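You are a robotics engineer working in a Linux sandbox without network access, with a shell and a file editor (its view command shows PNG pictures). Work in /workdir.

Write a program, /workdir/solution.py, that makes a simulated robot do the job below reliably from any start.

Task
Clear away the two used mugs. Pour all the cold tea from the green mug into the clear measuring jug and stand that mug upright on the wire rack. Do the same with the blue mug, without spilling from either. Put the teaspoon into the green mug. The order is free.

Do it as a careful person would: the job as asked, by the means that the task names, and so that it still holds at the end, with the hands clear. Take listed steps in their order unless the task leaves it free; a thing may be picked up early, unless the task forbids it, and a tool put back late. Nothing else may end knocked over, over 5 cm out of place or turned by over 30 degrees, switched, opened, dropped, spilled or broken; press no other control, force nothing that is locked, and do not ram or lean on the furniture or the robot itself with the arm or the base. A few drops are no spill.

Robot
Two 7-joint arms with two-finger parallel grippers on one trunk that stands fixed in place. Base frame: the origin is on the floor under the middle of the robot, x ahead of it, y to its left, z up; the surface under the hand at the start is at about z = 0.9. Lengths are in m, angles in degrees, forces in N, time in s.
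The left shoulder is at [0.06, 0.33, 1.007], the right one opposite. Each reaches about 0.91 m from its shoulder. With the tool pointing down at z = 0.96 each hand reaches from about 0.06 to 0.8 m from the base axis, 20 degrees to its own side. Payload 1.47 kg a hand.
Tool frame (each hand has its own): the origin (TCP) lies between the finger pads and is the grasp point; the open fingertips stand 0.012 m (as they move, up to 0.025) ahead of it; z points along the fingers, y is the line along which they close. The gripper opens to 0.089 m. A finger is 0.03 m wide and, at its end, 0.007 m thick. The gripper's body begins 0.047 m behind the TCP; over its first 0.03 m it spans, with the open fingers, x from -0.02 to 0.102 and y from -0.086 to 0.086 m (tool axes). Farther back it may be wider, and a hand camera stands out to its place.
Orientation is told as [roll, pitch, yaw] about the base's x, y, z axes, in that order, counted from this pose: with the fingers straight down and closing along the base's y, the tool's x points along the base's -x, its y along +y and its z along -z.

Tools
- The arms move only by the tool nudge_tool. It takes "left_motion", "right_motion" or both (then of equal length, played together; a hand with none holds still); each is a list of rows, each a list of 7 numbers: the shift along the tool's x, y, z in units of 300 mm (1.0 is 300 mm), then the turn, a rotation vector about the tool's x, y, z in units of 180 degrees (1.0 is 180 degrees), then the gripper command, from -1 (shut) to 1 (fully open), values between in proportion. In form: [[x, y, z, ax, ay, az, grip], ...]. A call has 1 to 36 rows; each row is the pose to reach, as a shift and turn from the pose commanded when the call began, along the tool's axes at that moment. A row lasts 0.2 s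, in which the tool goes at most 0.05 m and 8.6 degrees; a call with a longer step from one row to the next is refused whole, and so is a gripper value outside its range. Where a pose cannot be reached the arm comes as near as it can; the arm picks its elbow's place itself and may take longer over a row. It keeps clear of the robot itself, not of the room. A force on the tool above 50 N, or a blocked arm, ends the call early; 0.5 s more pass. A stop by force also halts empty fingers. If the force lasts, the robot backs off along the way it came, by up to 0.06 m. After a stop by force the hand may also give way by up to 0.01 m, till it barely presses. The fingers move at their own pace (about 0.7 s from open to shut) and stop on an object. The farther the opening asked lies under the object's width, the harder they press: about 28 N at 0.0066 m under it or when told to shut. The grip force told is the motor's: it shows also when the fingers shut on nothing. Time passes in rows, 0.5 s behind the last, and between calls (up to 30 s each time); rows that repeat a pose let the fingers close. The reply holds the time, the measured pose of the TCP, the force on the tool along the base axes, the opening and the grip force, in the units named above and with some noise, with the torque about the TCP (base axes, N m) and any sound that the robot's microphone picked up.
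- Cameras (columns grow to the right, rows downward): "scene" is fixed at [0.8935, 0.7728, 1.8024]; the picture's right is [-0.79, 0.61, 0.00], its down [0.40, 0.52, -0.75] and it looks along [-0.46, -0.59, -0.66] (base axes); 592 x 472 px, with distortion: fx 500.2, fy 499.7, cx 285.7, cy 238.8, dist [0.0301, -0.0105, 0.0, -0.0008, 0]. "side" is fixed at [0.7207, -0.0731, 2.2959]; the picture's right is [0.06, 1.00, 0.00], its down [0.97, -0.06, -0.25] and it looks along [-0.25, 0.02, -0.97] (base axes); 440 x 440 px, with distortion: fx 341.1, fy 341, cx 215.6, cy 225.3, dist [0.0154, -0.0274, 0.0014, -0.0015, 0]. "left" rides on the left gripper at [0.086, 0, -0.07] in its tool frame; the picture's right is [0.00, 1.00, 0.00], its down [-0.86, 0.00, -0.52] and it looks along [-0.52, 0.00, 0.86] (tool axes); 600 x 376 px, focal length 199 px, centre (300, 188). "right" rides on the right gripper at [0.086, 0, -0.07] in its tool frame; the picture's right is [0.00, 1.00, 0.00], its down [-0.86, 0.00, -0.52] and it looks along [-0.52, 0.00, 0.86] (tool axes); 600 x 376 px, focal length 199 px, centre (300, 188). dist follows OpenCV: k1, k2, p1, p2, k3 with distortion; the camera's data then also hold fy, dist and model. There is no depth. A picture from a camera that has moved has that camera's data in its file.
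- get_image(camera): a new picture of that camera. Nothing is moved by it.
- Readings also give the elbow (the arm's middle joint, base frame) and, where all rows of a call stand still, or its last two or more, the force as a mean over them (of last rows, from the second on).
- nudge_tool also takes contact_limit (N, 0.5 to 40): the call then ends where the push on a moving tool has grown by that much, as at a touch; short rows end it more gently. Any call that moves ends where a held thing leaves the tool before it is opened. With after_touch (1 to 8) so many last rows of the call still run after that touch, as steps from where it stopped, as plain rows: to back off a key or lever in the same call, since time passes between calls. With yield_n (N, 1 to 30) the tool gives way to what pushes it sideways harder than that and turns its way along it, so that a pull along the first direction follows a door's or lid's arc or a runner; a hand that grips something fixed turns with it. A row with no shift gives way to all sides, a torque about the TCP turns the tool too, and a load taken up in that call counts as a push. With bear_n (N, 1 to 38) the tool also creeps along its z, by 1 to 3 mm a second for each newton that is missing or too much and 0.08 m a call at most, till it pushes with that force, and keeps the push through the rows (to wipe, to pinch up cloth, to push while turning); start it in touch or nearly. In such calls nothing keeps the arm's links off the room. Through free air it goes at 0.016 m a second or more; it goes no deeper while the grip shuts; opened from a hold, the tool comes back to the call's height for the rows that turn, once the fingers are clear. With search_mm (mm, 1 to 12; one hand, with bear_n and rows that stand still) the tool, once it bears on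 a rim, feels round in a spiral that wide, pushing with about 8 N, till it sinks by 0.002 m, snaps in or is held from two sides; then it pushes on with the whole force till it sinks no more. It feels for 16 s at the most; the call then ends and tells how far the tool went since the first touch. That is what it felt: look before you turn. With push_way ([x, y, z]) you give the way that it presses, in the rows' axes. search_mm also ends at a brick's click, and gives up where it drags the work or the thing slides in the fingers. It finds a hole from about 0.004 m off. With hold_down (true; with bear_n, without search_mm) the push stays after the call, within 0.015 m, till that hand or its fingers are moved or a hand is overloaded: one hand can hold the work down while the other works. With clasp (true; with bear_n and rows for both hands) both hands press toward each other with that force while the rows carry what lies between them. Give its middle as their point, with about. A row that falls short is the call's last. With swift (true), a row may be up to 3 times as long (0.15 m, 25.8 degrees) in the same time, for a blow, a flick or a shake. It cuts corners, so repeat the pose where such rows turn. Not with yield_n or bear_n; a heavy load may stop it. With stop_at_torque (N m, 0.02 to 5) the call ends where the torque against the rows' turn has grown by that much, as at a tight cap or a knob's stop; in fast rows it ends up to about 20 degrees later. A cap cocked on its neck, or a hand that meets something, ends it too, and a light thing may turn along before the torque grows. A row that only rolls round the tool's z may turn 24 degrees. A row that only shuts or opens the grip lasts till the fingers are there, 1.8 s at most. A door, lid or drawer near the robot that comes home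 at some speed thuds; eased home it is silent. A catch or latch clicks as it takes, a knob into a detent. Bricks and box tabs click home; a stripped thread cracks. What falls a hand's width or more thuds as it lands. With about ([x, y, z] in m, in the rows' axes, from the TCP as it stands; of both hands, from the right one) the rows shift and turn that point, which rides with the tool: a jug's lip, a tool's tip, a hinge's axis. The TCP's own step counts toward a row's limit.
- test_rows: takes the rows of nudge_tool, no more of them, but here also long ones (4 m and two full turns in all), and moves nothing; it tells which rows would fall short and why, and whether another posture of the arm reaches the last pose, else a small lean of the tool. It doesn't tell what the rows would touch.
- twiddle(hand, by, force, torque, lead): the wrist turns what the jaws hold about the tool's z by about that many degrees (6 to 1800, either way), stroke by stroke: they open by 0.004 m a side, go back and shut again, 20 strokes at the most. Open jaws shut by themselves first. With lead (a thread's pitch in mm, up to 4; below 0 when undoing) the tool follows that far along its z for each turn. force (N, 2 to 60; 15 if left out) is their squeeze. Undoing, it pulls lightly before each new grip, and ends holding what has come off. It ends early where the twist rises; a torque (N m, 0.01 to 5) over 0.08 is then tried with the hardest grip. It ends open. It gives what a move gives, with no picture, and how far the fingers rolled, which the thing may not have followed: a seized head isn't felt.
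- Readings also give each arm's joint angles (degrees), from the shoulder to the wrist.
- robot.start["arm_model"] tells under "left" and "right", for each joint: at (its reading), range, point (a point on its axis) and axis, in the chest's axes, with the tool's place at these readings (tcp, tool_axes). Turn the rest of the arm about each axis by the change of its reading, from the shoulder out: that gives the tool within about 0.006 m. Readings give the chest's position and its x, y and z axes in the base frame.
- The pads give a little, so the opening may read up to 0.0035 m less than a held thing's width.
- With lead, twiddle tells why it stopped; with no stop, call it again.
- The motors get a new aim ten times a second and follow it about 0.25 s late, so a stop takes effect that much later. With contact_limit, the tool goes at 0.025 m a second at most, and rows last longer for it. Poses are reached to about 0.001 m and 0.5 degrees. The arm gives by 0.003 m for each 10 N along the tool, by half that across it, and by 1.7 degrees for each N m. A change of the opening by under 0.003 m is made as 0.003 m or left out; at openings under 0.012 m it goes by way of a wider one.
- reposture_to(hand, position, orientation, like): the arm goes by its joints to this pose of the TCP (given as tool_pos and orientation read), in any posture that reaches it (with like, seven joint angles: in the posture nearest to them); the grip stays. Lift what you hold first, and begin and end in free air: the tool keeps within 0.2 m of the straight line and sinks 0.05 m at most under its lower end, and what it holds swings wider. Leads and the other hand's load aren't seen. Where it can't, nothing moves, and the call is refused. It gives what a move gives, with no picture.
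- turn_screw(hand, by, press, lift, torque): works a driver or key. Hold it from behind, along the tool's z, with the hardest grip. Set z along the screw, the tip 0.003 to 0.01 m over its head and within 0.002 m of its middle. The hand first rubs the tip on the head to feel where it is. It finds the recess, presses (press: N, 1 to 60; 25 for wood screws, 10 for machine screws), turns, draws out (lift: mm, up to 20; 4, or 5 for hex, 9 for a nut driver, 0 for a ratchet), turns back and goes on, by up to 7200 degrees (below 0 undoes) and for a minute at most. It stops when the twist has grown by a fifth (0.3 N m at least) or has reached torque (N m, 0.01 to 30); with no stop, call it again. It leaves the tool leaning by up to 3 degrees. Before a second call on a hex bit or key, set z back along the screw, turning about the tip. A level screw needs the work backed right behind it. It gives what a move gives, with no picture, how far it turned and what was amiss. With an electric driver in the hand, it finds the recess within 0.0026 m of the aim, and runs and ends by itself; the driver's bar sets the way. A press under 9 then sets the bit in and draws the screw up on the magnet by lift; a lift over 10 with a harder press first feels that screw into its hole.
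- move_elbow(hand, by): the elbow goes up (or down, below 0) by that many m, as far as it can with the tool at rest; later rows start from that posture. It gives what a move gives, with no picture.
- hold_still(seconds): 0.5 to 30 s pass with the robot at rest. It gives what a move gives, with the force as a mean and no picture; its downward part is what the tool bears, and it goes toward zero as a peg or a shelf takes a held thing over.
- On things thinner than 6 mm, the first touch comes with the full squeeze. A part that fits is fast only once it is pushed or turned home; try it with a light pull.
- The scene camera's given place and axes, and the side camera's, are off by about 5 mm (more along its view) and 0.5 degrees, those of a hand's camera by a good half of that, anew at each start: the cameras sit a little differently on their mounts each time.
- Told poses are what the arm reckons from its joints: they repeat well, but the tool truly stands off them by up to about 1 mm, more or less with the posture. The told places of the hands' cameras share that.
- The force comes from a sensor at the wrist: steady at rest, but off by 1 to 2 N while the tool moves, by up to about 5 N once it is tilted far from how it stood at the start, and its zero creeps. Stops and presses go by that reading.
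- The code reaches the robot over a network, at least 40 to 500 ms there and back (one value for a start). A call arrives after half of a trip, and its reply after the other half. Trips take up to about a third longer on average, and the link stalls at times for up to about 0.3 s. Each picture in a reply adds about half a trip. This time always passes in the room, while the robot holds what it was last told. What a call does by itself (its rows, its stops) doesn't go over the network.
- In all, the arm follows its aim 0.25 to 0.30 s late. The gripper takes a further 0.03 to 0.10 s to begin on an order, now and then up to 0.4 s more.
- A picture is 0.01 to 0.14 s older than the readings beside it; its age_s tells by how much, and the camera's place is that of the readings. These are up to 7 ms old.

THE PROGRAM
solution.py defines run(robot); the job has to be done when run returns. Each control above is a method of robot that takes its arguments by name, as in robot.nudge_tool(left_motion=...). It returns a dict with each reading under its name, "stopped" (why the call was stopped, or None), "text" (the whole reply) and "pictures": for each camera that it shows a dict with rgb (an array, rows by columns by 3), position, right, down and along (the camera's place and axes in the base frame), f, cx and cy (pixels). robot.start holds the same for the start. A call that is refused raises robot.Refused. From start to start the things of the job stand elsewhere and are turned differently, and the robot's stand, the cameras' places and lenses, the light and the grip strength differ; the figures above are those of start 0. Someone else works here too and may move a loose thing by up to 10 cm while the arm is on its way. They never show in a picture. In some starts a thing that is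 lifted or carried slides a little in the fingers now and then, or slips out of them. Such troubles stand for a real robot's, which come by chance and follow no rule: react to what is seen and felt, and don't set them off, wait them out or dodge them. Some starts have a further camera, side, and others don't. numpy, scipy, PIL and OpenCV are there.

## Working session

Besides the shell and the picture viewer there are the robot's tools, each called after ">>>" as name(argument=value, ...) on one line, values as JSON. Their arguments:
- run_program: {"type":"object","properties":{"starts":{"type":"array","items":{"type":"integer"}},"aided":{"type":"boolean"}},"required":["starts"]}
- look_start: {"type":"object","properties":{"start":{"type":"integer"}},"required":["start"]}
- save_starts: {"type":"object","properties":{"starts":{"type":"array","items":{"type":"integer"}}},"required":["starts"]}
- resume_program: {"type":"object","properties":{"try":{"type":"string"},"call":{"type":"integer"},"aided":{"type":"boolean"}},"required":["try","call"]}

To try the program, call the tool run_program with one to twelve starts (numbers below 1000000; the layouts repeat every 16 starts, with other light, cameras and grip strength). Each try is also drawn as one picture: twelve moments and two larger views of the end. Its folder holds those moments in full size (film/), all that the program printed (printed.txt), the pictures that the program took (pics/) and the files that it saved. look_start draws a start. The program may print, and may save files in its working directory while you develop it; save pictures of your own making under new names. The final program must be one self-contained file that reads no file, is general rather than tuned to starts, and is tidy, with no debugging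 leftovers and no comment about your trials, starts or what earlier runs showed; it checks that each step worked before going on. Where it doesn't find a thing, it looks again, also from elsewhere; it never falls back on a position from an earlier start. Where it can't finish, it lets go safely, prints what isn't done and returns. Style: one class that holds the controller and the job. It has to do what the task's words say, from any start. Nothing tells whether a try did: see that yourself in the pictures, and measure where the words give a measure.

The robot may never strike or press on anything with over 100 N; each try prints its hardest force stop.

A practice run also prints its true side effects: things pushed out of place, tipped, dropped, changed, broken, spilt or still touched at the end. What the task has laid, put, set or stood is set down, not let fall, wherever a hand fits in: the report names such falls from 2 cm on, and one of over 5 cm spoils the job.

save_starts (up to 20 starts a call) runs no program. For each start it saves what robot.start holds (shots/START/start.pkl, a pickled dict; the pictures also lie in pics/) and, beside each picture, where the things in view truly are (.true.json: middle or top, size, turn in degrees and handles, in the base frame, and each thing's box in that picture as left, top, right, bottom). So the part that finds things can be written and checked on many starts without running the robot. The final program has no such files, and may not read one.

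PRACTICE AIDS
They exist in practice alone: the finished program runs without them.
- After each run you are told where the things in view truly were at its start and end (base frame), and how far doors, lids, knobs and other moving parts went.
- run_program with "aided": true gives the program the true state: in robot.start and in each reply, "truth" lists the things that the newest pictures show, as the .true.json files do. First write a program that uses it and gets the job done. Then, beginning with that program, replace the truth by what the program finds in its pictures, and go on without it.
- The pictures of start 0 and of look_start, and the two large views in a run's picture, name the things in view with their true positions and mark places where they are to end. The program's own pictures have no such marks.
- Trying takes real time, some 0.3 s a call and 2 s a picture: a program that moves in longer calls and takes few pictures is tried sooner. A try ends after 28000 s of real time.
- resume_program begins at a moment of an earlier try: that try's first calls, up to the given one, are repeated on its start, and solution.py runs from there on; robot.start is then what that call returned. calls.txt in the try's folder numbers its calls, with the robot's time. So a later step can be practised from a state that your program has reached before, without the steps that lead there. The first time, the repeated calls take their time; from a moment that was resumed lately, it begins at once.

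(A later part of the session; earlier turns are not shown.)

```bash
                raise RuntimeError(f"the {hand} hand {self.now['stopped']}")
            position, axes = self.pose(hand)
            goal, goal_axes = poses[part[-1]]
            twist = np.radians(turn_between(axes, goal_axes))
            if max(np.linalg.norm(position - goal), 0.12 * np.linalg.norm(twist)) > slack:
                raise RuntimeError(f"the {hand} hand fell short of its goal")
        return False

    def move(self, hand, *stances, slack=0.008):
        pace = (0.032, 6.0) if self.held[hand] else (0.045, 8.0)
        self.follow(hand, route([self.stance(hand), *stances], *pace), slack=slack)

    def feel(self, hand, goal, force, step=0.003):
        """Creep toward a stance; tells whether something was touched on the way."""
        return self.follow(hand, route([self.stance(hand), goal], step, 1.0), touch=force)

    def overhead(self, hand, goal):
        """Stances that lead to a goal: up, across above everything, and down."""
        height = CRUISE if self.held[hand] else CLEAR
        return [no_lower(self.stance(hand), height), no_lower(goal, height), goal]

    def travel(self, hand, goal):
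        self.make_way(hand)
        self.move(hand, *self.overhead(hand, goal))

    def wound_up(self, hand):
        return not self.held[hand] and np.abs(self.joints(hand)[[0, 2]]).max() > 100

    def park(self, hand):
        """Bring a hand out to its own side, and its arm back into an easy posture."""
        goal = station(hand, PARKED, self.lean(hand))
        if self.wound_up(hand):
            self.move(hand, no_lower(self.stance(hand), 1.22), slack=0.06)
        elif np.linalg.norm(self.pose(hand)[0] - goal[:3]) > 0.03:
            self.move(hand, *self.overhead(hand, goal), slack=0.06)
        if not self.held[hand] and np.abs(self.joints(hand) - PARKED_JOINTS).max() > 55:
            angles = Rotation.from_matrix(pose_of(goal)[1] @ FINGERS_DOWN).as_euler("xyz", True)
            self.now = self.robot.reposture_to(hand=hand, position=goal[:3].tolist(),
                                               orientation=angles.tolist(), like=PARKED_JOINTS)

    def make_way(self, hand):
        self.park(OTHER[hand])
        if self.wound_up(hand):
            self.park(hand)

    def set_fingers(self, hand, opening):
        self.opening[hand] = opening
        self.held[hand] = None
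        self.now = self.robot.nudge_tool(**self.rows(hand, [self.pose(hand)]))

    def let_go(self, hand):
        """Open the fingers just enough, and rise clear."""
        self.set_fingers(hand, min(self.width(hand) + 0.014, OPEN))
        self.move(hand, no_lower(self.stance(hand), CLEAR), slack=0.03)
        self.opening[hand] = OPEN

    def check_hold(self, hand):
        hold = self.held[hand]
        if hold and self.width(hand) < hold.least:
            self.held[hand] = None
            raise RuntimeError(f"the {hold.name} slipped out of the {hand} hand")

    def unfold(self):
        """Move the hands apart, then turn their cameras outward."""
        ways = {}
        for hand in HANDS:
            start = self.stance(hand)
            spread = stance((0.36, 0.3 * SIDE[hand], 1.25), start[3], 0)
            half = stance(spread[:3], -90 * SIDE[hand], 0)
            ways[hand] = route([start, spread, half, station(hand, LOOKOUTS[0])])
        count = max(map(len, ways.values()))
        for first in range(0, count, 36):
            rows = {}
            for hand, way in ways.items():
                rows |= self.rows(hand, (way + way[-1:] * count)[first:min(first + 36, count)])
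            self.now = self.robot.nudge_tool(**rows)

    def choose(self, hand, options, tries=14):
        """The result of the cheapest option (cost, stances, result) that the arm can follow."""
        options = sorted((option for option in options if option[0] < math.inf),
                         key=lambda option: option[0])
        failed = []
        for _, stances, result in options:
            if any(np.all(np.abs(np.subtract(stances, other)) < (0.03, 0.03, 1, 12, 5))
                   for other in failed):
                continue
            self.make_way(hand)
            way = [self.stance(hand), *self.overhead(hand, stances[0]), *stances[1:]]
            if self.reaches(hand, route(way)):
                return result
            failed.append(stances)
            if len(failed) == tries:
                break
        return None

    def posts(self, without=None):
        """The tall things that a hand has to keep clear of."""
        posts = [] if self.jug is None else [(self.jug, JUG_RADIUS + 0.01)]
        for mug in self.mugs.values():
            if mug is not without and mug.rim is not None:
                posts.append((mug.rim, MUG_RADIUS))
                if mug.handle is not None:
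                    posts.append((mug.rim + 0.058 * heading(mug.handle) - 0.01 * UP, 0.02))
        return posts

    # ---- looking

    def look(self, hand):
        picture = self.robot.get_image(camera=hand)["pictures"][hand]
        if hand not in self.gains:
            self.gains[hand] = white_balance(picture["rgb"])
        shift = self.pose(hand)[1] @ self.camera_shift.get(hand, np.zeros(3))
        return make_view(picture, self.gains[hand], shift)

    def views(self, hand, lookouts=LOOKOUTS):
        """Pictures from one lookout after another, with this hand first."""
        for entry, looker in itertools.product(lookouts, (hand, OTHER[hand])):
            self.travel(looker, station(looker, entry, self.lean(looker)))
            yield self.look(looker)

    def peer(self, hand, place, back, height):
        """A picture of a place from above and a little before it."""
        toward = outward(hand, place)
        reach = np.clip(apart(place, SHOULDER[hand]) - back, 0.3, 0.7)
        position = at_height(SHOULDER[hand] + reach * heading(toward), height)
        self.travel(hand, stance(position, toward, self.lean(hand)))
        return self.look(hand)

    def free_area(self, margin):
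        """The part of the worktop between the arms where things may be put for a while."""
        return np.array([[self.nearest_x + margin, -0.3], [0.62, 0.3]])

    def on_rack(self, place, margin):
        if self.rack is None:
            return False
        local = (at_height(place, RACK_TOP) - self.rack.centre) @ turned(UP, self.rack.angle)
        return bool(np.all(np.abs(local[:2]) < RACK_HALF - margin))

    def sight_jug(self, view, near, reach):
        """Update the jug's place from a close view; tells whether it was seen."""
        score, rim = find_jug([view], around(near, reach))
        rim, radius, fit = fit_rim(view, rim, JUG_RADIUS, 0.012)
        if score < 0.4 or fit < 0.45 or abs(radius - JUG_RADIUS) > 0.006:
            return False
        self.jug = rim
        return True

    def locate_jug(self, hand, first_views=()):
        for views in itertools.chain(first_views, ([view] for view in self.views(hand))):
            score, place = find_jug(views, JUG_AREA)
            if score > 0.35 and self.sight_jug(self.peer(hand, place, 0.2, 1.18), place, 0.14):
                return
        raise RuntimeError("the jug was not found")

    def sight_rack(self, view):
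        """Update the rack's place; a partial view will do where it shows the rack unmoved."""
        score, centre, angle = find_rack(view, WORK_AREA)
        unmoved = self.rack is not None and apart(centre, self.rack.centre) < 0.025
        if score > 0.5:
            self.rack = SimpleNamespace(centre=centre, angle=angle)
        return score > (0.35 if unmoved else 0.5)

    def locate_rack(self, hand):
        if not any(self.sight_rack(view) for view in self.views(hand)):
            raise RuntimeError("the rack was not found")

    def spot_mug(self, mug, view, area=WORK_AREA):
        """The mug's rim as a view shows it, on the worktop or on the rack, or None."""
        found = []
        for floor in (TABLE, RACK_TOP):
            score, rim = find_mug(view, mug.colour, floor + MUG_HEIGHT, area)
            if score > 0.35:
                found.append((score + 0.3 * (self.on_rack(rim, 0) == (floor == RACK_TOP)), rim))
        return max(found, key=lambda entry: entry[0])[1] if found else None

    def sight_mug(self, mug, view, reach=0.11):
        """Update a mug from a close view; tells whether it was seen."""
        rim = self.spot_mug(mug, view, around(mug.rim, reach))
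        if rim is None:
            return False
        rim, radius, fit = fit_rim(view, rim, MUG_RADIUS, 0.006)
        if fit < 0.6 or abs(radius - MUG_RADIUS) > 0.004:
            return False
        handle = find_handle(view, mug.colour, rim)
        mug.rim, mug.handle = rim, mug.handle if handle is None else handle
        return True

    def hover_over(self, hand, mug, twist=0.0):
        """Look straight down on a mug, following it if it has been moved; the view or None."""
        for _ in range(4):
            toward = outward(hand, mug.rim)
            reach = min(apart(mug.rim, SHOULDER[hand]), 0.72)
            place = at_height(SHOULDER[hand] + reach * heading(toward), CRUISE)
            self.travel(hand, stance(place, toward + twist))
            before, view = mug.rim, self.look(hand)
            if not self.sight_mug(mug, view):
                break
            if apart(before, mug.rim) < 0.02:
                return view
        return None

    def hand_for(self, mug):
        """The nearer hand, unless the other is near enough and alone reaches the rack."""
        return mug.hand or min(HANDS, key=lambda hand: apart(mug.rim, SHOULDER[hand])
                               + 0.22 * (apart(self.rack.centre, SHOULDER[hand]) > 0.9))

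    def locate_mug(self, mug):
        """Find a mug and look at it from above; returns the view."""
        searched = (self.spot_mug(mug, view) for view in self.views(mug.hand or "right"))
        for rim in itertools.chain([mug.rim], searched):
            if rim is not None:
                mug.rim = rim
                view = self.hover_over(self.hand_for(mug), mug)
                if view is not None:
                    if not self.on_rack(mug.rim, -MUG_RADIUS):
                        self.nearest_x = min(self.nearest_x, mug.rim[0])
                    return view
                mug.hand = None
        mug.rim = None
        raise RuntimeError(f"the {mug.colour} mug was not found standing")

    def calibrate(self, hand, mug):
        """Find how far the camera sits off its mount from two looks with the hand turned."""
        for _ in range(3):
            frames, rims = [], []
            for twist in (-35, 35):
                if self.hover_over(hand, mug, twist) is None:
                    raise RuntimeError(f"the {mug.colour} mug is out of sight")
                frames.append(turned(UP, self.stance(hand)[3])[:2, :2])
                rims.append(mug.rim[:2])
            offset = np.linalg.solve(frames[0] - frames[1], rims[1] - rims[0])
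            if np.linalg.norm(offset) < 0.013:
                self.camera_shift[hand] = np.append(offset, 0) @ leaning(0, LEAN)
                mug.rim[:2] += frames[1] @ offset
                return
        raise RuntimeError(f"the {hand} camera's looks disagree")

    def survey(self):
        """First look round, with both hands at their lookouts."""
        views = [self.look(hand) for hand in HANDS]
        self.sight_rack(views[1])
        for mug in self.mugs.values():
            rims = (self.spot_mug(mug, view) for view in views)
            mug.rim = next((rim for rim in rims if rim is not None), None)
        self.locate_jug("right", [views])
        if self.rack is None:
            self.locate_rack("right")

    # ---- the mugs

    def mug_grasps(self, hand, mug):
        for cost, at in mug_straddles(hand, mug.rim, self.posts(without=mug), 5):
            shunned = any(abs(wrap(at[3] - old)) < 12 for old in mug.shunned)
            yield cost + handle_cost(mug.handle, at[3]) + 2 * shunned, [at], at

    def approach_mug(self, hand, mug):
        """Bring the open fingers over a mug that is at rest; returns the stance to grip at."""
        for _ in range(4):
            if mug.handle is None:
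                raise RuntimeError(f"the {mug.colour} mug's handle is out of sight")
            grasp = self.choose(hand, self.mug_grasps(hand, mug))
            if grasp is None:
                mug.hand = OTHER[hand]
                raise RuntimeError(f"the {hand} hand has no way to the {mug.colour} mug")
            self.travel(hand, raised(grasp, 0.065))
            handle = mug.handle
            if (self.sight_mug(mug, self.look(hand)) and apart(mug.rim, grasp) < 0.008
                    and abs(wrap(mug.handle - handle)) < 10):
                grasp[:2] = mug.rim[:2]
                return grasp
            if self.hover_over(hand, mug) is None:
                break
        raise RuntimeError(f"the {mug.colour} mug has been moved")

    def pick_mug(self, hand, mug):
        grasp = self.approach_mug(hand, mug)
        self.move(hand, raised(grasp, 0.045))
        if self.feel(hand, grasp, 5, 0.005) and self.pose(hand)[0][2] > grasp[2] + 0.005:
            mug.shunned.append(grasp[3])
            raise RuntimeError(f"the {hand} hand met something over the {mug.colour} mug")
        seat = fit_seat(self.look(hand), mug.rim, grasp[3], 0)
        if seat is None or apart(seat[0], grasp) > 0.007 or abs(seat[0][2] - mug.rim[2]) > 0.02:
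            raise RuntimeError(f"the {mug.colour} mug is not between the fingers")
        position, axes = self.pose(hand)
        # So close, the rim's size shows how far the camera sits off along its view.
        self.camera_shift[hand] += (mug.rim[2] - seat[0][2]) * UP @ axes
        self.set_fingers(hand, 0)
        if not 0.07 < self.width(hand) < 0.085:
            mug.shunned.append(grasp[3])
            raise RuntimeError(f"the grip on the {mug.colour} mug failed")
        self.held[hand] = SimpleNamespace(
            name=f"{mug.colour} mug", least=0.06, mug=mug, rim=(mug.rim - position) @ axes,
            lean=LEAN, handle=wrap(mug.handle - grasp[3]),
            origin=(mug.rim - MUG_HEIGHT * UP, grasp[3]))
        self.move(hand, raised(grasp, 0.03))
        self.check_seat(hand, self.look(hand))

    def sight_seat(self, hand, view):
        """Update how the held mug sits, as it may have slid; tells whether it was seen."""
        hold, at = self.held[hand], self.stance(hand)
        position, axes = self.pose(hand)
        seat = fit_seat(view, position + axes @ hold.rim, at[3], hold.lean - at[4])
        if seat is not None:
            hold.rim, hold.lean = (seat[0] - position) @ axes, at[4] + seat[1]
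        return seat is not None

    def check_seat(self, hand, view):
        hold = self.held[hand]
        seen = self.sight_seat(hand, view)
        depth = (leaning(0, hold.lean) @ hold.rim)[2]
        if not seen or depth < 0.002 or abs(hold.lean - LEAN) > 20:
            raise RuntimeError(f"the {hold.name} has slid too far in the fingers")

    def pouring_way(self, hand):
        """The hand's azimuth and the side to pour to that the arm can manage, or None."""
        hold = self.held[hand]
        away = -1 if hold.handle > 0 else 1
        sides = (away, -away) if abs(hold.handle) > 90 else (away,)
        tilts = np.linspace(0, FULL_TILT, 15)
        self.make_way(hand)
        for twist, side in itertools.product((0, 20, -20, 40, -40), sides):
            toward = outward(hand, self.jug) + twist * side
            poses = [pouring_pose(hold, self.jug, toward, side, tilt) for tilt in tilts]
            way = self.overhead(hand, stance(poses[0][0], toward, hold.lean))
            if self.reaches(hand, route([self.stance(hand), *way])[::2] + poses + poses[::-2]):
                return toward, side
        return None

    def tip_over_jug(self, hand, toward, side):
        """Tilt the held mug part way, see that the jug is under it and pour; tells if it did."""
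        hold, jug = self.held[hand], self.jug

        def tip(tilts):
            self.follow(hand, [pouring_pose(hold, jug, toward, side, tilt) for tilt in tilts])

        self.travel(hand, stance(pouring_pose(hold, jug, toward, side, 0)[0], toward, hold.lean))
        tip(np.linspace(0, CHECK_TILT, 15))
        if not self.sight_jug(self.look(hand), jug, 0.03) or apart(jug, self.jug) > 0.02:
            tip(np.linspace(CHECK_TILT, 0, 14))
            return False
        jug = self.jug
        tip([*np.linspace(CHECK_TILT, FULL_TILT, 27), *[FULL_TILT] * 9])
        tip(np.linspace(FULL_TILT, 0, 30))
        return True

    def pour(self, hand):
        """Empty the held mug into the jug; tells whether this hand can do that."""
        hold = self.held[hand]
        for _ in range(3):
            view = self.peer(hand, self.jug, 0.2, 1.18)
            self.check_seat(hand, view)
            if not self.sight_jug(view, self.jug, 0.14):
                self.locate_jug(hand)
            way = self.pouring_way(hand)
            if way is None:
                return False
            if self.tip_over_jug(hand, *way):
                view = self.look(hand)
                self.sight_seat(hand, view)
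                position, axes = self.pose(hand)
                rim = position + axes @ hold.rim
                turn = turned(heading(way[0] + 90), hold.lean - self.stance(hand)[4])
                hold.mug.empty = not holds_tea(tipped_view(view, rim, turn), rim)
                if hold.mug.empty:
                    return True
        raise RuntimeError(f"tea is left in the {hold.name}")

    def mug_settings(self, hand, places):
        """Ways to stand the held mug at one of the places, each (cost, foot centre)."""
        hold = self.held[hand]
        posts = self.posts(without=hold.mug)
        for (cost, foot), twist in itertools.product(places, range(-90, 91, 15)):
            toward = outward(hand, foot) + twist
            at = standing_stance(hold, foot, toward)
            load = (foot + MUG_RADIUS * heading(np.arange(0, 360, 30)),
                    foot + 0.08 * heading(toward + hold.handle))
            yield cost + stance_cost(hand, at, OPEN, posts, load), [at], (foot, toward)

    def set_mug_down(self, hand, foot, toward):
        """Lower the held mug till it stands, let go and rise."""
        hold = self.held[hand]
        if apart(self.pose(hand)[0], foot) > 0.03:
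            self.travel(hand, raised(standing_stance(hold, foot, toward), 0.04))
            self.sight_seat(hand, self.look(hand))
        at = standing_stance(hold, foot, toward)
        self.move(hand, raised(at, np.clip(self.pose(hand)[0][2] - at[2], 0, 0.016)))
        for _ in range(3):
            touched = self.feel(hand, raised(at, -0.014), 3)
            early = self.pose(hand)[0][2] - at[2]
            if not touched or early < 0.006:
                break
        if not touched or early > 0.015:
            raise RuntimeError(f"the {hold.name} finds no level footing")
        hold.mug.rim, hold.mug.handle = foot + MUG_HEIGHT * UP, toward + hold.handle
        self.let_go(hand)

    def rack_places(self, mug):
        """Places along the rack's middle: green toward the robot's middle, blue away from it."""
        along = heading(self.rack.angle)
        along = along * (-1 if along[1] * self.rack.centre[1] > 0 else 1)
        across = np.cross(along, UP)
        across = across * np.sign(across[0] or 1)
        wish = 0.09 if mug.colour == "green" else -0.07
        return [(3 * abs(u - wish) + 6 * abs(v - 0.01), self.rack.centre + u * along + v * across)
                for u in np.arange(-0.13, 0.131, 0.02) for v in (-0.02, 0.01, 0.04)]

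    def stand_on_rack(self, hand):
        """Stand the held mug on the rack; tells whether this hand can do that."""
        mug = self.held[hand].mug
        costs = [option[0] for option in self.mug_settings(hand, self.rack_places(mug))]
        if hand != nearer_hand(self.rack.centre) and min(costs) > 1.2:
            return False
        view = self.peer(hand, self.rack.centre, 0.25, 1.25)
        self.sight_seat(hand, view)
        if not self.sight_rack(view):
            self.locate_rack(hand)
        setting = self.choose(hand, self.mug_settings(hand, self.rack_places(mug)))
        if setting is not None:
            self.set_mug_down(hand, *setting)
        return setting is not None

    def pass_on(self, hand):
        """Stand the held mug on the worktop where the other hand can take it."""
        hold = self.held[hand]
        posts = self.posts(without=hold.mug)
        for view in self.views(hand):
            options = []
            for cost, foot in bare_places(view, self.free_area(0), 0.055):
                if max(apart(foot, shoulder) for shoulder in SHOULDER.values()) > 0.72:
                    continue
                takes = mug_straddles(OTHER[hand], foot + MUG_HEIGHT * UP, posts, 15)
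                for effort, stances, (_, toward) in self.mug_settings(hand, [(cost, foot)]):
                    effort += min(take + handle_cost(toward + hold.handle, at[3])
                                  for take, at in takes)
                    options.append((effort, stances, (foot, toward)))
            setting = self.choose(hand, options)
            if setting is not None:
                self.set_mug_down(hand, *setting)
                hold.mug.hand = OTHER[hand]
                return
        raise RuntimeError(f"there is no place to pass the {hold.name} on")

    def clear_mug(self, mug):
        """Take the mug a step further; tells whether it stands empty on the rack."""
        mug.racked = False
        view = self.locate_mug(mug)
        mug.empty = mug.empty and not holds_tea(view, mug.rim)
        mug.racked = mug.empty and self.on_rack(mug.rim, MUG_RADIUS + 0.01)
        if mug.racked:
            return True
        hand = mug.hand = self.hand_for(mug)
        if hand not in self.camera_shift:
            self.calibrate(hand, mug)
        self.pick_mug(hand, mug)
        if not ((mug.empty or self.pour(hand)) and self.stand_on_rack(hand)):
            self.pass_on(hand)
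        return False

    # ---- the spoon

    def sight_spoon(self, view, near, reach, least):
        """The spoon in a close view, as (middle, azimuth of the bowl), or None."""
        score, middle, angle = find_spoon(view, around(near, reach))
        if score < least:
            return None
        angles = [angle + flip + change for flip in (0, 180) for change in range(-6, 7, 2)]
        return find_spoon(view, around(middle, 0.012), 0.001, angles)[1:]

    def locate_spoon(self, hand, last):
        """Find the spoon and look at it from above; returns it and the view."""
        lookouts = (LOOKOUTS[1], LOOKOUTS[0], *LOOKOUTS[2:])
        searched = (find_spoon(view, WORK_AREA)[:2] for view in self.views(hand, lookouts))
        for score, place in itertools.chain([] if last is None else [(1, last)], searched):
            if score > 0.55:
                looker = hand if apart(place, SHOULDER[hand]) < 0.75 else OTHER[hand]
                view = self.peer(looker, place, 0.06, CRUISE)
                spoon = self.sight_spoon(view, place, 0.13, 0.58)
                if spoon is not None:
                    return spoon, view
        raise RuntimeError("the teaspoon was not found")

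    def leaning_pinch(self, hand, middle, angle):
        """The pinch from which the spoon can be hung bowl down, as an option."""
        at = spoon_pinch(middle, angle, facing(hand, middle, angle), LEAN)
        return stance_cost(hand, at, SPOON_GAP, self.posts()), [at], at

    def pick_spoon(self, hand, spoon, grasp):
        self.travel(hand, raised(grasp, 0.07))
        seen = self.sight_spoon(self.look(hand), spoon[0], 0.03, 0.42)
        if seen is None or apart(seen[0], spoon[0]) > 0.015 or abs(wrap(seen[1] - spoon[1])) > 12:
            raise RuntimeError("the teaspoon is not where it was seen")
        grasp = spoon_pinch(*seen, grasp[3] + wrap(seen[1] - spoon[1]), grasp[4])
        self.opening[hand] = SPOON_GAP
        self.move(hand, raised(grasp, 0.035), raised(grasp, 0.018))
        for _ in range(2):
            self.feel(hand, raised(grasp, -0.006), 2, 0.002)
            if self.pose(hand)[0][2] < grasp[2] + 0.003:
                break
        else:
            raise RuntimeError("the fingers met something over the teaspoon")
        self.move(hand, raised(self.stance(hand), 0.0008))
        self.set_fingers(hand, 0)
        if not 0.0035 < self.width(hand) < 0.012:
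            raise RuntimeError("the grip on the teaspoon failed")
        position, axes = self.pose(hand)
        self.held[hand] = SimpleNamespace(
            name="teaspoon", least=0.0015, mug=None, lean=grasp[4], origin=self.stance(hand),
            tip=(seen[0] + SPOON_HALF * heading(seen[1]) - position) @ axes)
        self.move(hand, raised(self.stance(hand), 0.018))

    def lay_spoon(self, hand, at):
        if apart(self.pose(hand)[0], at) > 0.01:
            self.travel(hand, raised(at, 0.025))
        self.feel(hand, raised(at, 0.001), 2)
        self.let_go(hand)

    def spoon_shifts(self, hand, spoon, targets):
        """Ways to pinch the spoon and bring it, just over the worktop, to one of the targets."""
        (middle, angle), posts = spoon, self.posts()
        for flip, lean in itertools.product((0, 180), (0, 30)):
            pinch = spoon_pinch(middle, angle, facing(hand, middle, angle + flip), lean)
            first = stance_cost(hand, pinch, SPOON_GAP, posts) + strain(hand, no_lower(pinch, CLEAR))
            for cost, place, bowl in targets if first < math.inf else ():
                goal = spoon_pinch(place, bowl, facing(hand, place, bowl + flip), lean)
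                costs = [stance_cost(hand, at, SPOON_GAP, posts)
                         for at in np.linspace(pinch, goal, 6)[1:]]
                way = [pinch, raised(goal, 0.018), no_lower(goal, CLEAR)]
                yield first + cost + max(costs) + lean / 100, way, (pinch, goal, place)

    def turn_spoon(self, taker, spoon, view):
        """Bring the spoon to where a hand can take it leaning; returns its new place."""
        middle, angle = spoon
        outline = middle + np.linspace(-SPOON_HALF, SPOON_HALF, 8)[:, None] * heading(angle)
        targets = []
        for (cost, place), twist in itertools.product(
                bare_places(view, self.free_area(0.01), 0.075, outline), range(-60, 61, 20)):
            bowl = outward(taker, place) + twist
            cost += self.leaning_pinch(taker, place, bowl)[0] + 2 * apart(place, middle)
            targets.append((cost, place, bowl))
        targets = sorted(targets, key=lambda target: target[0])[:40]
        options = {hand: list(self.spoon_shifts(hand, spoon, targets)) for hand in HANDS}
        for hand in sorted(HANDS, key=lambda hand: min((option[0] for option in options[hand]),
                                                       default=math.inf)):
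            chosen = self.choose(hand, options[hand])
            if chosen is not None:
                pinch, goal, place = chosen
                self.pick_spoon(hand, spoon, pinch)
                self.move(hand, raised(goal, 0.018))
                self.lay_spoon(hand, goal)
                return place
        raise RuntimeError("neither hand has a way to the teaspoon")

    def spoon_entries(self, hand, mug):
        """Ways to lower the held spoon, bowl first, to the bottom of a mug."""
        hold, posts = self.held[hand], self.posts(without=mug)
        for twist in range(-120, 121, 15):
            toward = outward(hand, mug.rim) + twist
            tip = leaning(toward, SPOON_LEAN) @ hold.tip
            way = [stance(mug.rim + ahead * heading(toward) + height * UP - tip, toward, SPOON_LEAN)
                   for ahead, height in ((0, 0.07), (0.005, 0.01), (0.021, 0.004 - MUG_DEPTH))]
            yield strain(hand, way[0]) + stance_cost(hand, way[-1], SPOON_GAP, posts), way, way

    def put_spoon_in(self, hand, mug):
        for _ in range(3):
            way = self.choose(hand, self.spoon_entries(hand, mug))
            if way is None:
                raise RuntimeError(f"there is no way into the {mug.colour} mug")
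            above, mouth, bottom = way
            self.travel(hand, above)
            aim = mug.rim
            if not self.sight_mug(mug, self.look(hand)):
                break
            if apart(aim, mug.rim) < 0.008:
                self.move(hand, mouth)
                for _ in range(2):
                    self.feel(hand, bottom, 2, 0.0045)
                    if self.pose(hand)[0][2] < bottom[2] + 0.02:
                        self.let_go(hand)
                        return
                raise RuntimeError("the teaspoon didn't reach the mug's bottom")
        raise RuntimeError(f"the {mug.colour} mug is not where it was seen")

    def stow_spoon(self):
        """Take the spoon a step further; tells whether it is in the green mug."""
        mug, place = self.mugs["green"], None
        if mug.rim is None:
            self.locate_mug(mug)
        hand = mug.hand = nearer_hand(mug.rim)
        self.spoon_stowed = edges_inside(self.locate_mug(mug), mug.rim) > 0.14
        if self.spoon_stowed:
            return True
        if hand not in self.camera_shift:
            self.calibrate(hand, mug)
        for _ in range(3):
            spoon, view = self.locate_spoon(hand, place)
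            grasp = self.choose(hand, [self.leaning_pinch(hand, *spoon)])
            if grasp is not None:
                self.pick_spoon(hand, spoon, grasp)
                self.put_spoon_in(hand, mug)
                break
            place = self.turn_spoon(hand, spoon, view)
        return False

    # ---- the job

    def put_back(self, hand):
        """Set what the hand holds down where it was taken from."""
        hold = self.held[hand]
        if hold.mug is None:
            self.lay_spoon(hand, hold.origin)
            return
        try:
            self.set_mug_down(hand, *hold.origin)
        except RuntimeError:
            if self.held[hand]:
                self.pass_on(hand)

    def recover(self):
        """After a failed step: leave both hands empty, open and out of the way."""
        for hand in sorted(HANDS, key=lambda hand: self.pose(hand)[0][2]):
            if self.held[hand]:
                self.put_back(hand)
            elif self.pose(hand)[0][2] < CLEAR or self.opening[hand] < OPEN:
                self.let_go(hand)

    def persist(self, step, *arguments, tries=9):
        """Repeat a step till it tells that it is done, recovering from what goes wrong."""
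        for _ in range(tries):
            try:
                self.recover()
                if step(*arguments) is not False:
                    return True
            except (RuntimeError, self.robot.Refused) as trouble:
                print(f"Trying again: {trouble}")
        return False

    def work(self):
        self.persist(self.unfold, tries=1)
        if self.persist(self.survey, tries=3):
            for mug in self.mugs.values():
                self.persist(self.clear_mug, mug)
            if self.mugs["green"].racked:
                self.persist(self.stow_spoon)
        for hand in HANDS:
            self.persist(self.park, hand, tries=3)
        undone = [f"the {mug.colour} mug is not " + ("on the rack" if mug.empty else "emptied")
                  for mug in self.mugs.values() if not mug.racked]
        undone += [] if self.spoon_stowed else ["the teaspoon is not in the green mug"]
        print("Not done: " + "; ".join(undone) if undone else "Done.")


def run(robot):
    TeaClearer(robot).work()
E
sed -i "s/'tea_share', /'holds_tea', 'edges_inside', /; s/'find_bowl', 'find_lying_mug', 'mug_slant', 'spoon_in_mug'/'fit_seat'/" dev/wrap.py
python3 - <<'E'
p='/workdir/dev/wrap.py'; s=open(p).read()
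s=s.replace("""    def g(*a, **k):
        r = fn(*a, **k); _say('      ', name, _f(r)); return r""","""    def g(*a, **k):
        r = fn(*a, **k)
        if _sys._getframe(1).f_code.co_name != 'fit_seat': _say('      ', name, _f(r))
        return r""")
s=s.replace("(r['stopped'] or '')[:110]","(r['stopped'] or '').replace('the force on the tool changed by as much as was asked','TOUCH').split(';')[0][:80]")
open(p,'w').write(s)
E
./build.sh && python3 -m pyflakes solution.py 2>/dev/null | head; awk 'length>100' src/*.py | wc -l
```

```text
1
```

```bash
cd /workdir && wc -l src/*.py && cat src/a_head.py src/b_vision.py
```

```text
   73 src/a_head.py
  273 src/b_vision.py
  169 src/c_plan.py
  719 src/d_job.py
 1234 total
"""Clear away two used mugs: pour their tea into the jug, stand them on the wire
rack and put the teaspoon into the green one.

Everything is found with the two hand cameras. A hand leans 45 degrees with its
camera on top, so that the camera looks straight down on what is between the
fingers. Lengths are in metres, angles in degrees, places in the base frame.
"""
import functools
import itertools
import math
from types import SimpleNamespace

import cv2
import numpy as np
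from scipy.spatial.transform import Rotation

# The things of the job.
TABLE = 0.9
MUG_RADIUS, MUG_HEIGHT, MUG_DEPTH = 0.039, 0.095, 0.087
JUG_RADIUS, JUG_FOOT, JUG_RIM = 0.06, 0.047, TABLE + 0.145
RACK_HALF, RACK_TOP = np.array([0.2, 0.13]), TABLE + 0.018
SPOON_HALF, SPOON_NECK = 0.069, 0.003
# The spoon's outline: (place along it, toward the bowl; half width).
SPOON_OUTLINE = ((-0.069, 0.002), (-0.062, 0.0065), (-0.051, 0.0083), (-0.036, 0.006),
                 (-0.016, 0.0035), (0.0, 0.0028), (0.024, 0.003), (0.030, 0.008),
                 (0.038, 0.0125), (0.047, 0.014), (0.057, 0.0125), (0.064, 0.009),
                 (0.069, 0.002))
WORK_AREA = np.array([[0.24, -0.9], [0.70, 0.7]])
JUG_AREA = np.array([[0.3, -0.6], [0.85, 0.6]])

UP = np.array([0.0, 0.0, 1.0])
FINGERS_DOWN = np.diag([-1.0, 1.0, -1.0])


# ---------------------------------------------------------------- geometry

def wrap(angle):
    return (angle + 180) % 360 - 180


def heading(angle):
    """The level unit vector(s) at this azimuth."""
    angle = np.radians(angle)
    return np.stack([np.cos(angle), np.sin(angle), np.zeros_like(angle)], -1)


def azimuth(vector):
    return math.degrees(math.atan2(vector[1], vector[0]))


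def at_height(place, z):
    return np.array([place[0], place[1], z])


def apart(a, b):
    """Level distance between two places."""
    return math.hypot(a[0] - b[0], a[1] - b[1])


def turned(axis, angle):
    return Rotation.from_rotvec(np.radians(angle) * np.asarray(axis)).as_matrix()


def turn_between(first, second):
    """Rotation vector (degrees, in the first frame's axes) from one frame to another."""
    return Rotation.from_matrix(first.T @ second).as_rotvec(degrees=True)


def leaning(toward, lean):
    """Tool axes with the fingers leaning from straight down, the camera on that side."""
    return turned(UP, toward) @ turned((0, -1, 0), lean) @ np.diag([1.0, -1.0, -1.0])


# ------------------------------------------------------------------ vision

def white_balance(rgb):
    """Gains that make the grey worktop, which fills most of the picture, neutral."""
    pixels = rgb[: rgb.shape[0] * 2 // 3].reshape(-1, 3).astype(np.float32) + 1
    pixels = pixels[(pixels.min(1) > 25) & (pixels.max(1) < 245)]
    return 1 / np.median(pixels / pixels.mean(1, keepdims=True), axis=0)


def make_view(picture, gains, shift=(0, 0, 0)):
    """A picture with its camera and the layers that the detectors read."""
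    rgb = cv2.GaussianBlur(picture["rgb"].astype(np.float32), (0, 0), 0.7) * np.float32(gains)
    red, green, blue = cv2.split(cv2.GaussianBlur(rgb, (0, 0), 1.0))
    low, high = np.minimum.reduce([red, green, blue]), np.maximum.reduce([red, green, blue])
    greenish = (green - np.maximum(red, blue)) / (high + 25)
    bluish = np.minimum(blue - red, 1.3 * (blue - green)) / (high + 25)
    return SimpleNamespace(
        position=np.asarray(picture["position"]) + shift,
        axes=np.array([picture["right"], picture["down"], picture["along"]]),
        focal=picture["f"], centre=(picture["cx"] - 0.5, picture["cy"] - 0.5),
        rgb=rgb, light=np.log(rgb.min(2) + 12), tint=(high - low) / (high + 25),
        green=np.float32(greenish > 0.15), blue=np.float32(bluish > 0.2))


def tipped_view(view, about, turn):
    """The view as it would be if the world were turned back about a point."""
    return SimpleNamespace(**{**vars(view), "axes": view.axes @ turn,
                              "position": about + (view.position - about) @ turn})


def project(view, points):
    local = (points - view.position) @ view.axes.T
    depth = np.maximum(local[..., 2:], 1e-3)
    return np.float32(local[..., :2] / depth * view.focal + view.centre)


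def sample(view, layer, points, outside=np.nan):
    """The layer's values where a 2-D array of points appears in the picture."""
    return cv2.remap(layer, project(view, points), None, cv2.INTER_LINEAR,
                     borderValue=(outside,) * 4)


def grid(area, z, step):
    """Points that cover a level rectangle: rows run along x, columns along y."""
    x, y = (np.arange(low, high, step) for low, high in zip(*area))
    return np.stack(np.broadcast_arrays(x[:, None], y[None, :], z), -1)


def around(place, reach):
    return np.array([np.subtract(place[:2], reach), np.add(place[:2], reach)])


def shifted(plan, offset, step):
    """A plan-view map read at a level offset from each of its cells."""
    move = np.float32([[1, 0, -offset[1] / step], [0, 1, -offset[0] / step]])
    return cv2.warpAffine(plan, move, plan.shape[::-1], flags=cv2.INTER_LINEAR,
                          borderValue=np.nan)


def evidence(contrast, full):
    """Contrast as a vote from 0 to 1; what is out of view gives none."""
    return np.clip(np.nan_to_num(contrast / full), 0, 1)


def best_cell(score):
    return np.unravel_index(np.argmax(score), score.shape)


def find_mug(view, colour, rim_z, area):
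    """The likeliest white mouth with that colour beside it: (score, rim centre)."""
    step = 0.002
    points = grid(area + [[-0.046], [0.046]], rim_z, step)
    light = sample(view, view.light, points)
    solid = cv2.morphologyEx(np.nan_to_num(light), cv2.MORPH_OPEN, np.ones((3, 3), np.uint8))
    solid[np.isnan(light)] = np.nan
    ring = np.mean([evidence(shifted(solid, 0.0335 * way, step)
                             - shifted(solid, 0.043 * way, step) - 0.15, 0.4)
                    for way in heading(np.arange(0, 360, 12))], axis=0)
    radius = np.hypot(*np.mgrid[-30:31, -30:31]) * step
    collar = np.float32((radius > 0.038) & (radius < 0.058)) * step ** 2
    mouth = np.float32(radius < 0.03)
    patches = {name: sample(view, getattr(view, name), points, 0) for name in ("green", "blue")}
    beside = {name: cv2.filter2D(patch, -1, collar) for name, patch in patches.items()}
    inside = cv2.filter2D(patches[colour], -1, mouth / mouth.sum())
    own = beside.pop(colour)
    score = ring * evidence(own, 1e-4) * (own > beside.popitem()[1]) * (1 - inside)
    cell = best_cell(score)
    return float(score[cell]), points[cell]


def fit_rim(view, centre, radius, slack):
    """Fit a level circle to a bright mouth's edge: (centre, radius, share of edge that fits)."""
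    ways = heading(np.arange(0, 360, 5))
    model = np.column_stack([ways[:, :2], np.ones(len(ways))])
    changes = np.array(list(itertools.product(range(-12, 13), repeat=3)))
    cells = np.arange(len(ways)), np.rint(changes @ model.T).astype(int) + 30
    for step in (slack / 12, slack / 36):
        points = centre + ways[:, None] * (radius + step * np.arange(-30, 31))[:, None]
        inner, outer = (np.exp(sample(view, view.light, points + ways[:, None] * margin))
                        for margin in (-slack / 10, slack / 10))
        fall = np.nan_to_num(inner - outer)
        votes = np.tanh(fall / (np.median(fall.max(1)) + 1))[cells]
        best = votes.sum(1).argmax()
        centre = centre + step * changes[best] * (1, 1, 0)
        radius += step * changes[best, 2]
    return centre, radius, float(np.mean(votes[best] > 0.25))


def find_handle(view, colour, rim):
    """Azimuth of a mug's handle in a view from above, or None."""
    angles = np.arange(0, 360, 3)
    arc = np.array([(0.052, -0.011), (0.059, -0.013), (0.065, -0.017), (0.070, -0.024)])
    points = rim + heading(angles)[:, None] * arc[:, :1] + UP * arc[:, 1:]
    seen = sample(view, getattr(view, colour), points, 0).mean(1)
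    score = seen - np.maximum(np.roll(seen, 6), np.roll(seen, -6))
    score = score + 0.5 * (np.roll(score, 1) + np.roll(score, -1))
    return float(angles[score.argmax()]) if score.max() > 0.8 else None


def find_bottom(view, rim):
    """Centre of the dark bottom of a nearly upright mug, seen down its mouth."""
    step = 0.002
    points = grid(around(rim, 0.09), rim[2] - MUG_DEPTH, step)
    radius = np.hypot(*np.mgrid[-21:22, -21:22]) * step
    inner, outer = (radius > 0.024) & (radius < 0.033), (radius > 0.035) & (radius < 0.042)
    template = np.float32(outer / outer.sum() - inner / inner.sum())
    score = cv2.filter2D(sample(view, view.light, points, 0), -1, template)
    return points[best_cell(score * (np.linalg.norm(points[..., :2] - rim[:2], axis=-1) < 0.04))]


def fit_seat(view, rim, toward, tilt):
    """Refine a close mug's rim centre and its tilt toward an azimuth; None if it isn't seen."""
    for slack in (0.012, 0.006):
        turn = turned(heading(toward + 90), tilt)
        upright = tipped_view(view, rim, turn)
        centre, radius, fit = fit_rim(upright, rim, MUG_RADIUS, slack)
        centre = upright.position + (centre - upright.position) * MUG_RADIUS / radius
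        axis = turn @ (centre - find_bottom(upright, centre))
        rim = rim + turn @ (centre - rim)
        tilt = math.degrees(math.atan2(axis @ heading(toward), axis[2]))
    return (rim, tilt) if fit > 0.5 else None


def mug_bottom(view, layer, rim):
    """The layer over an upright mug's bottom, and a mask of the part clear of the wall."""
    offsets = grid(around((0, 0), 0.036), -MUG_DEPTH, 0.002)
    patch = cv2.GaussianBlur(sample(view, layer, rim + offsets, 0), (0, 0), 1.0)
    return patch, np.linalg.norm(offsets[..., :2], axis=-1) < 0.024


def holds_tea(view, rim):
    """Whether a fair part of a mug's bottom looks brown."""
    rgb, disc = mug_bottom(view, view.rgb, rim)
    red, green, _ = rgb[disc].T
    return bool(np.mean((red - green) / (red + green + 8) > 0.17) > 0.1)


def edges_inside(view, rim):
    """How sharp the edges over a mug's bottom are: an empty bottom is smooth."""
    light, disc = mug_bottom(view, view.light, rim)
    return float(np.percentile(np.hypot(*np.gradient(light))[disc], 80))


def jug_score(view, places):
    """How well a pale jug standing at each of the places explains the picture."""
    def foot_to_rim(angles, share, margin):
        radius = JUG_FOOT + share * (JUG_RADIUS - JUG_FOOT) + margin
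        return places[:, None] + heading(angles) * radius + UP * share * (JUG_RIM - TABLE)

    toward = view.position - places
    front = np.degrees(np.arctan2(toward[:, 1], toward[:, 0]))[:, None]
    level = np.hypot(toward[:, 0], toward[:, 1])[:, None]
    apex = JUG_FOOT + (JUG_RADIUS - JUG_FOOT) * toward[:, 2:] / (JUG_RIM - TABLE)
    limb = np.degrees(np.arccos(np.clip(apex / level, 0, 1)))
    outline = [(front + limb + (360 - 2 * limb) * np.linspace(0.03, 0.97, 16), 1.0),
               (front + limb * np.linspace(-0.9, 0.9, 6), 0.0)]
    outline += [(front + limb * np.array([-1, 1]), share) for share in (0.2, 0.4, 0.6, 0.8)]
    solid = cv2.morphologyEx(view.light, cv2.MORPH_OPEN, np.ones((7, 7), np.uint8))
    plastic = np.float32((solid > np.percentile(view.light[:300], 97) - 0.9) & (view.tint < 0.2))
    votes, pale = [], []
    for angles, share in outline:
        inner, outer = (foot_to_rim(angles, share, margin) for margin in (-0.005, 0.006))
        vote = evidence(sample(view, solid, inner) - sample(view, solid, outer), 0.45)
        hidden = (limb < 25) & (share < 1)
        votes.append(np.where(hidden, np.nan, vote))
        pale.append(np.where(hidden, np.nan, sample(view, plastic, inner, 0)))
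    return np.nanmean(np.hstack(votes), 1) * np.nanmean(np.hstack(pale), 1)


def find_jug(views, area):
    """The likeliest place of the jug in one or more views: (score, rim centre)."""
    for step in (0.008, 0.002):
        places = grid(area, TABLE, step).reshape(-1, 3)
        score = np.mean([jug_score(view, places) for view in views], axis=0)
        place = places[score.argmax()]
        area = around(place, 0.012)
    return float(score.max()), at_height(place, JUG_RIM)


def find_rack(view, area):
    """The likeliest rectangle of thin pale wires: (score, centre, azimuth of its length)."""
    step, reach = 0.004, 0.27
    light = np.exp(view.light)
    wires = cv2.morphologyEx(light, cv2.MORPH_TOPHAT, np.ones((9, 9), np.uint8))
    wires = wires / np.percentile(light[:300], 97) * (view.tint < 0.2)
    points = grid(area + [[-reach], [reach]], RACK_TOP, step / 2)
    plan = sample(view, np.float32(wires), points, 0)
    plan = evidence(cv2.GaussianBlur(plan, (0, 0), 2.5)[::2, ::2] - 0.09, 0.1)
    points = points[::2, ::2]
    offsets = grid(around((0, 0), reach + step / 2), 0.0, step)
    middle = len(offsets) // 2
    offsets -= offsets[middle, middle]
    best = (-1.0, None, None)
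    for angle in range(-90, 90, 3):
        local = np.abs(offsets @ turned(UP, angle))[..., :2]
        beyond = (local - RACK_HALF).max(-1)
        parts = ((beyond < 0, 0.5), ((beyond < 0) & (beyond > -0.02), 0.5),
                 ((beyond > 0.004) & (beyond < 0.024), -0.7))
        template = np.float32(sum(part * weight / part.sum() for part, weight in parts))
        score = cv2.matchTemplate(plan, template, cv2.TM_CCORR)
        cell = best_cell(score)
        if score[cell] > best[0]:
            best = (float(score[cell]), points[cell[0] + middle, cell[1] + middle], float(angle))
    return best


def find_spoon(view, area, step=0.002, angles=range(0, 360, 6), z=TABLE + 0.006):
    """The best match of the spoon's bright shape: (score, middle, azimuth of the bowl)."""
    reach = SPOON_HALF + 0.016
    points = grid(area + [[-reach], [reach]], z, step)
    light = sample(view, view.light - 3 * np.maximum(view.tint - 0.15, 0), points)
    seen = np.isfinite(light)
    if not seen.any():
        return 0.0, None, None
    light = np.where(seen, light - np.median(light[seen]), 0)
    light = cv2.GaussianBlur(np.clip(light, -0.5, 1.2), (0, 0), 0.0012 / step)
    middle = int(reach / step)
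    offsets = np.stack(np.mgrid[-middle:middle + 1, -middle:middle + 1], -1) * step
    best = (-1.0, None, None)
    for angle in angles:
        along, across = np.moveaxis(offsets @ turned(UP, angle)[:2, :2], -1, 0)
        beyond = np.maximum(np.abs(across) - np.interp(along, *zip(*SPOON_OUTLINE)),
                            np.abs(along) - SPOON_HALF)
        window = np.float32(beyond < 0.011)
        window /= window.sum()
        shape = np.clip(0.5 - beyond / 0.004, 0, 1)
        shape -= np.sum(shape * window)
        template = np.float32(shape * window / np.sqrt(np.sum(shape ** 2 * window)))
        match, mean, square = (cv2.matchTemplate(layer, kernel, cv2.TM_CCORR) for layer, kernel
                               in ((light, template), (light, window), (light ** 2, window)))
        score = match / np.sqrt(np.maximum(square - mean ** 2, 0) + 0.01)
        cell = best_cell(score)
        if score[cell] > best[0]:
            best = (float(score[cell]), points[cell[0] + middle, cell[1] + middle], float(angle))
    return best


def bare_places(view, area, radius, ignored=()):
    """Places with that much bare stone round them, as (cost, place); roomier ones cost less."""
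    step = 0.004
    points = grid(area + [[-0.1], [0.1]], TABLE, step)
    light = sample(view, cv2.GaussianBlur(view.light, (0, 0), 1.5), points, 9)
    tint = sample(view, view.tint, points, 1)
    stone = np.median(light[light < 8])
    bare = (light < stone + 0.45) & (cv2.blur(light, (5, 5)) > stone - 0.45) & (tint < 0.2)
    for point in ignored:
        bare |= np.linalg.norm(points - point, axis=-1) < 0.028
    room = cv2.distanceTransform(np.uint8(bare), cv2.DIST_L2, 5) * step
    inner = np.s_[25:-25:7, 25:-25:7]
    return [(10 * max(radius + 0.025 - free, 0), point) for point, free
            in zip(points[inner].reshape(-1, 3), room[inner].ravel()) if free > radius]
```

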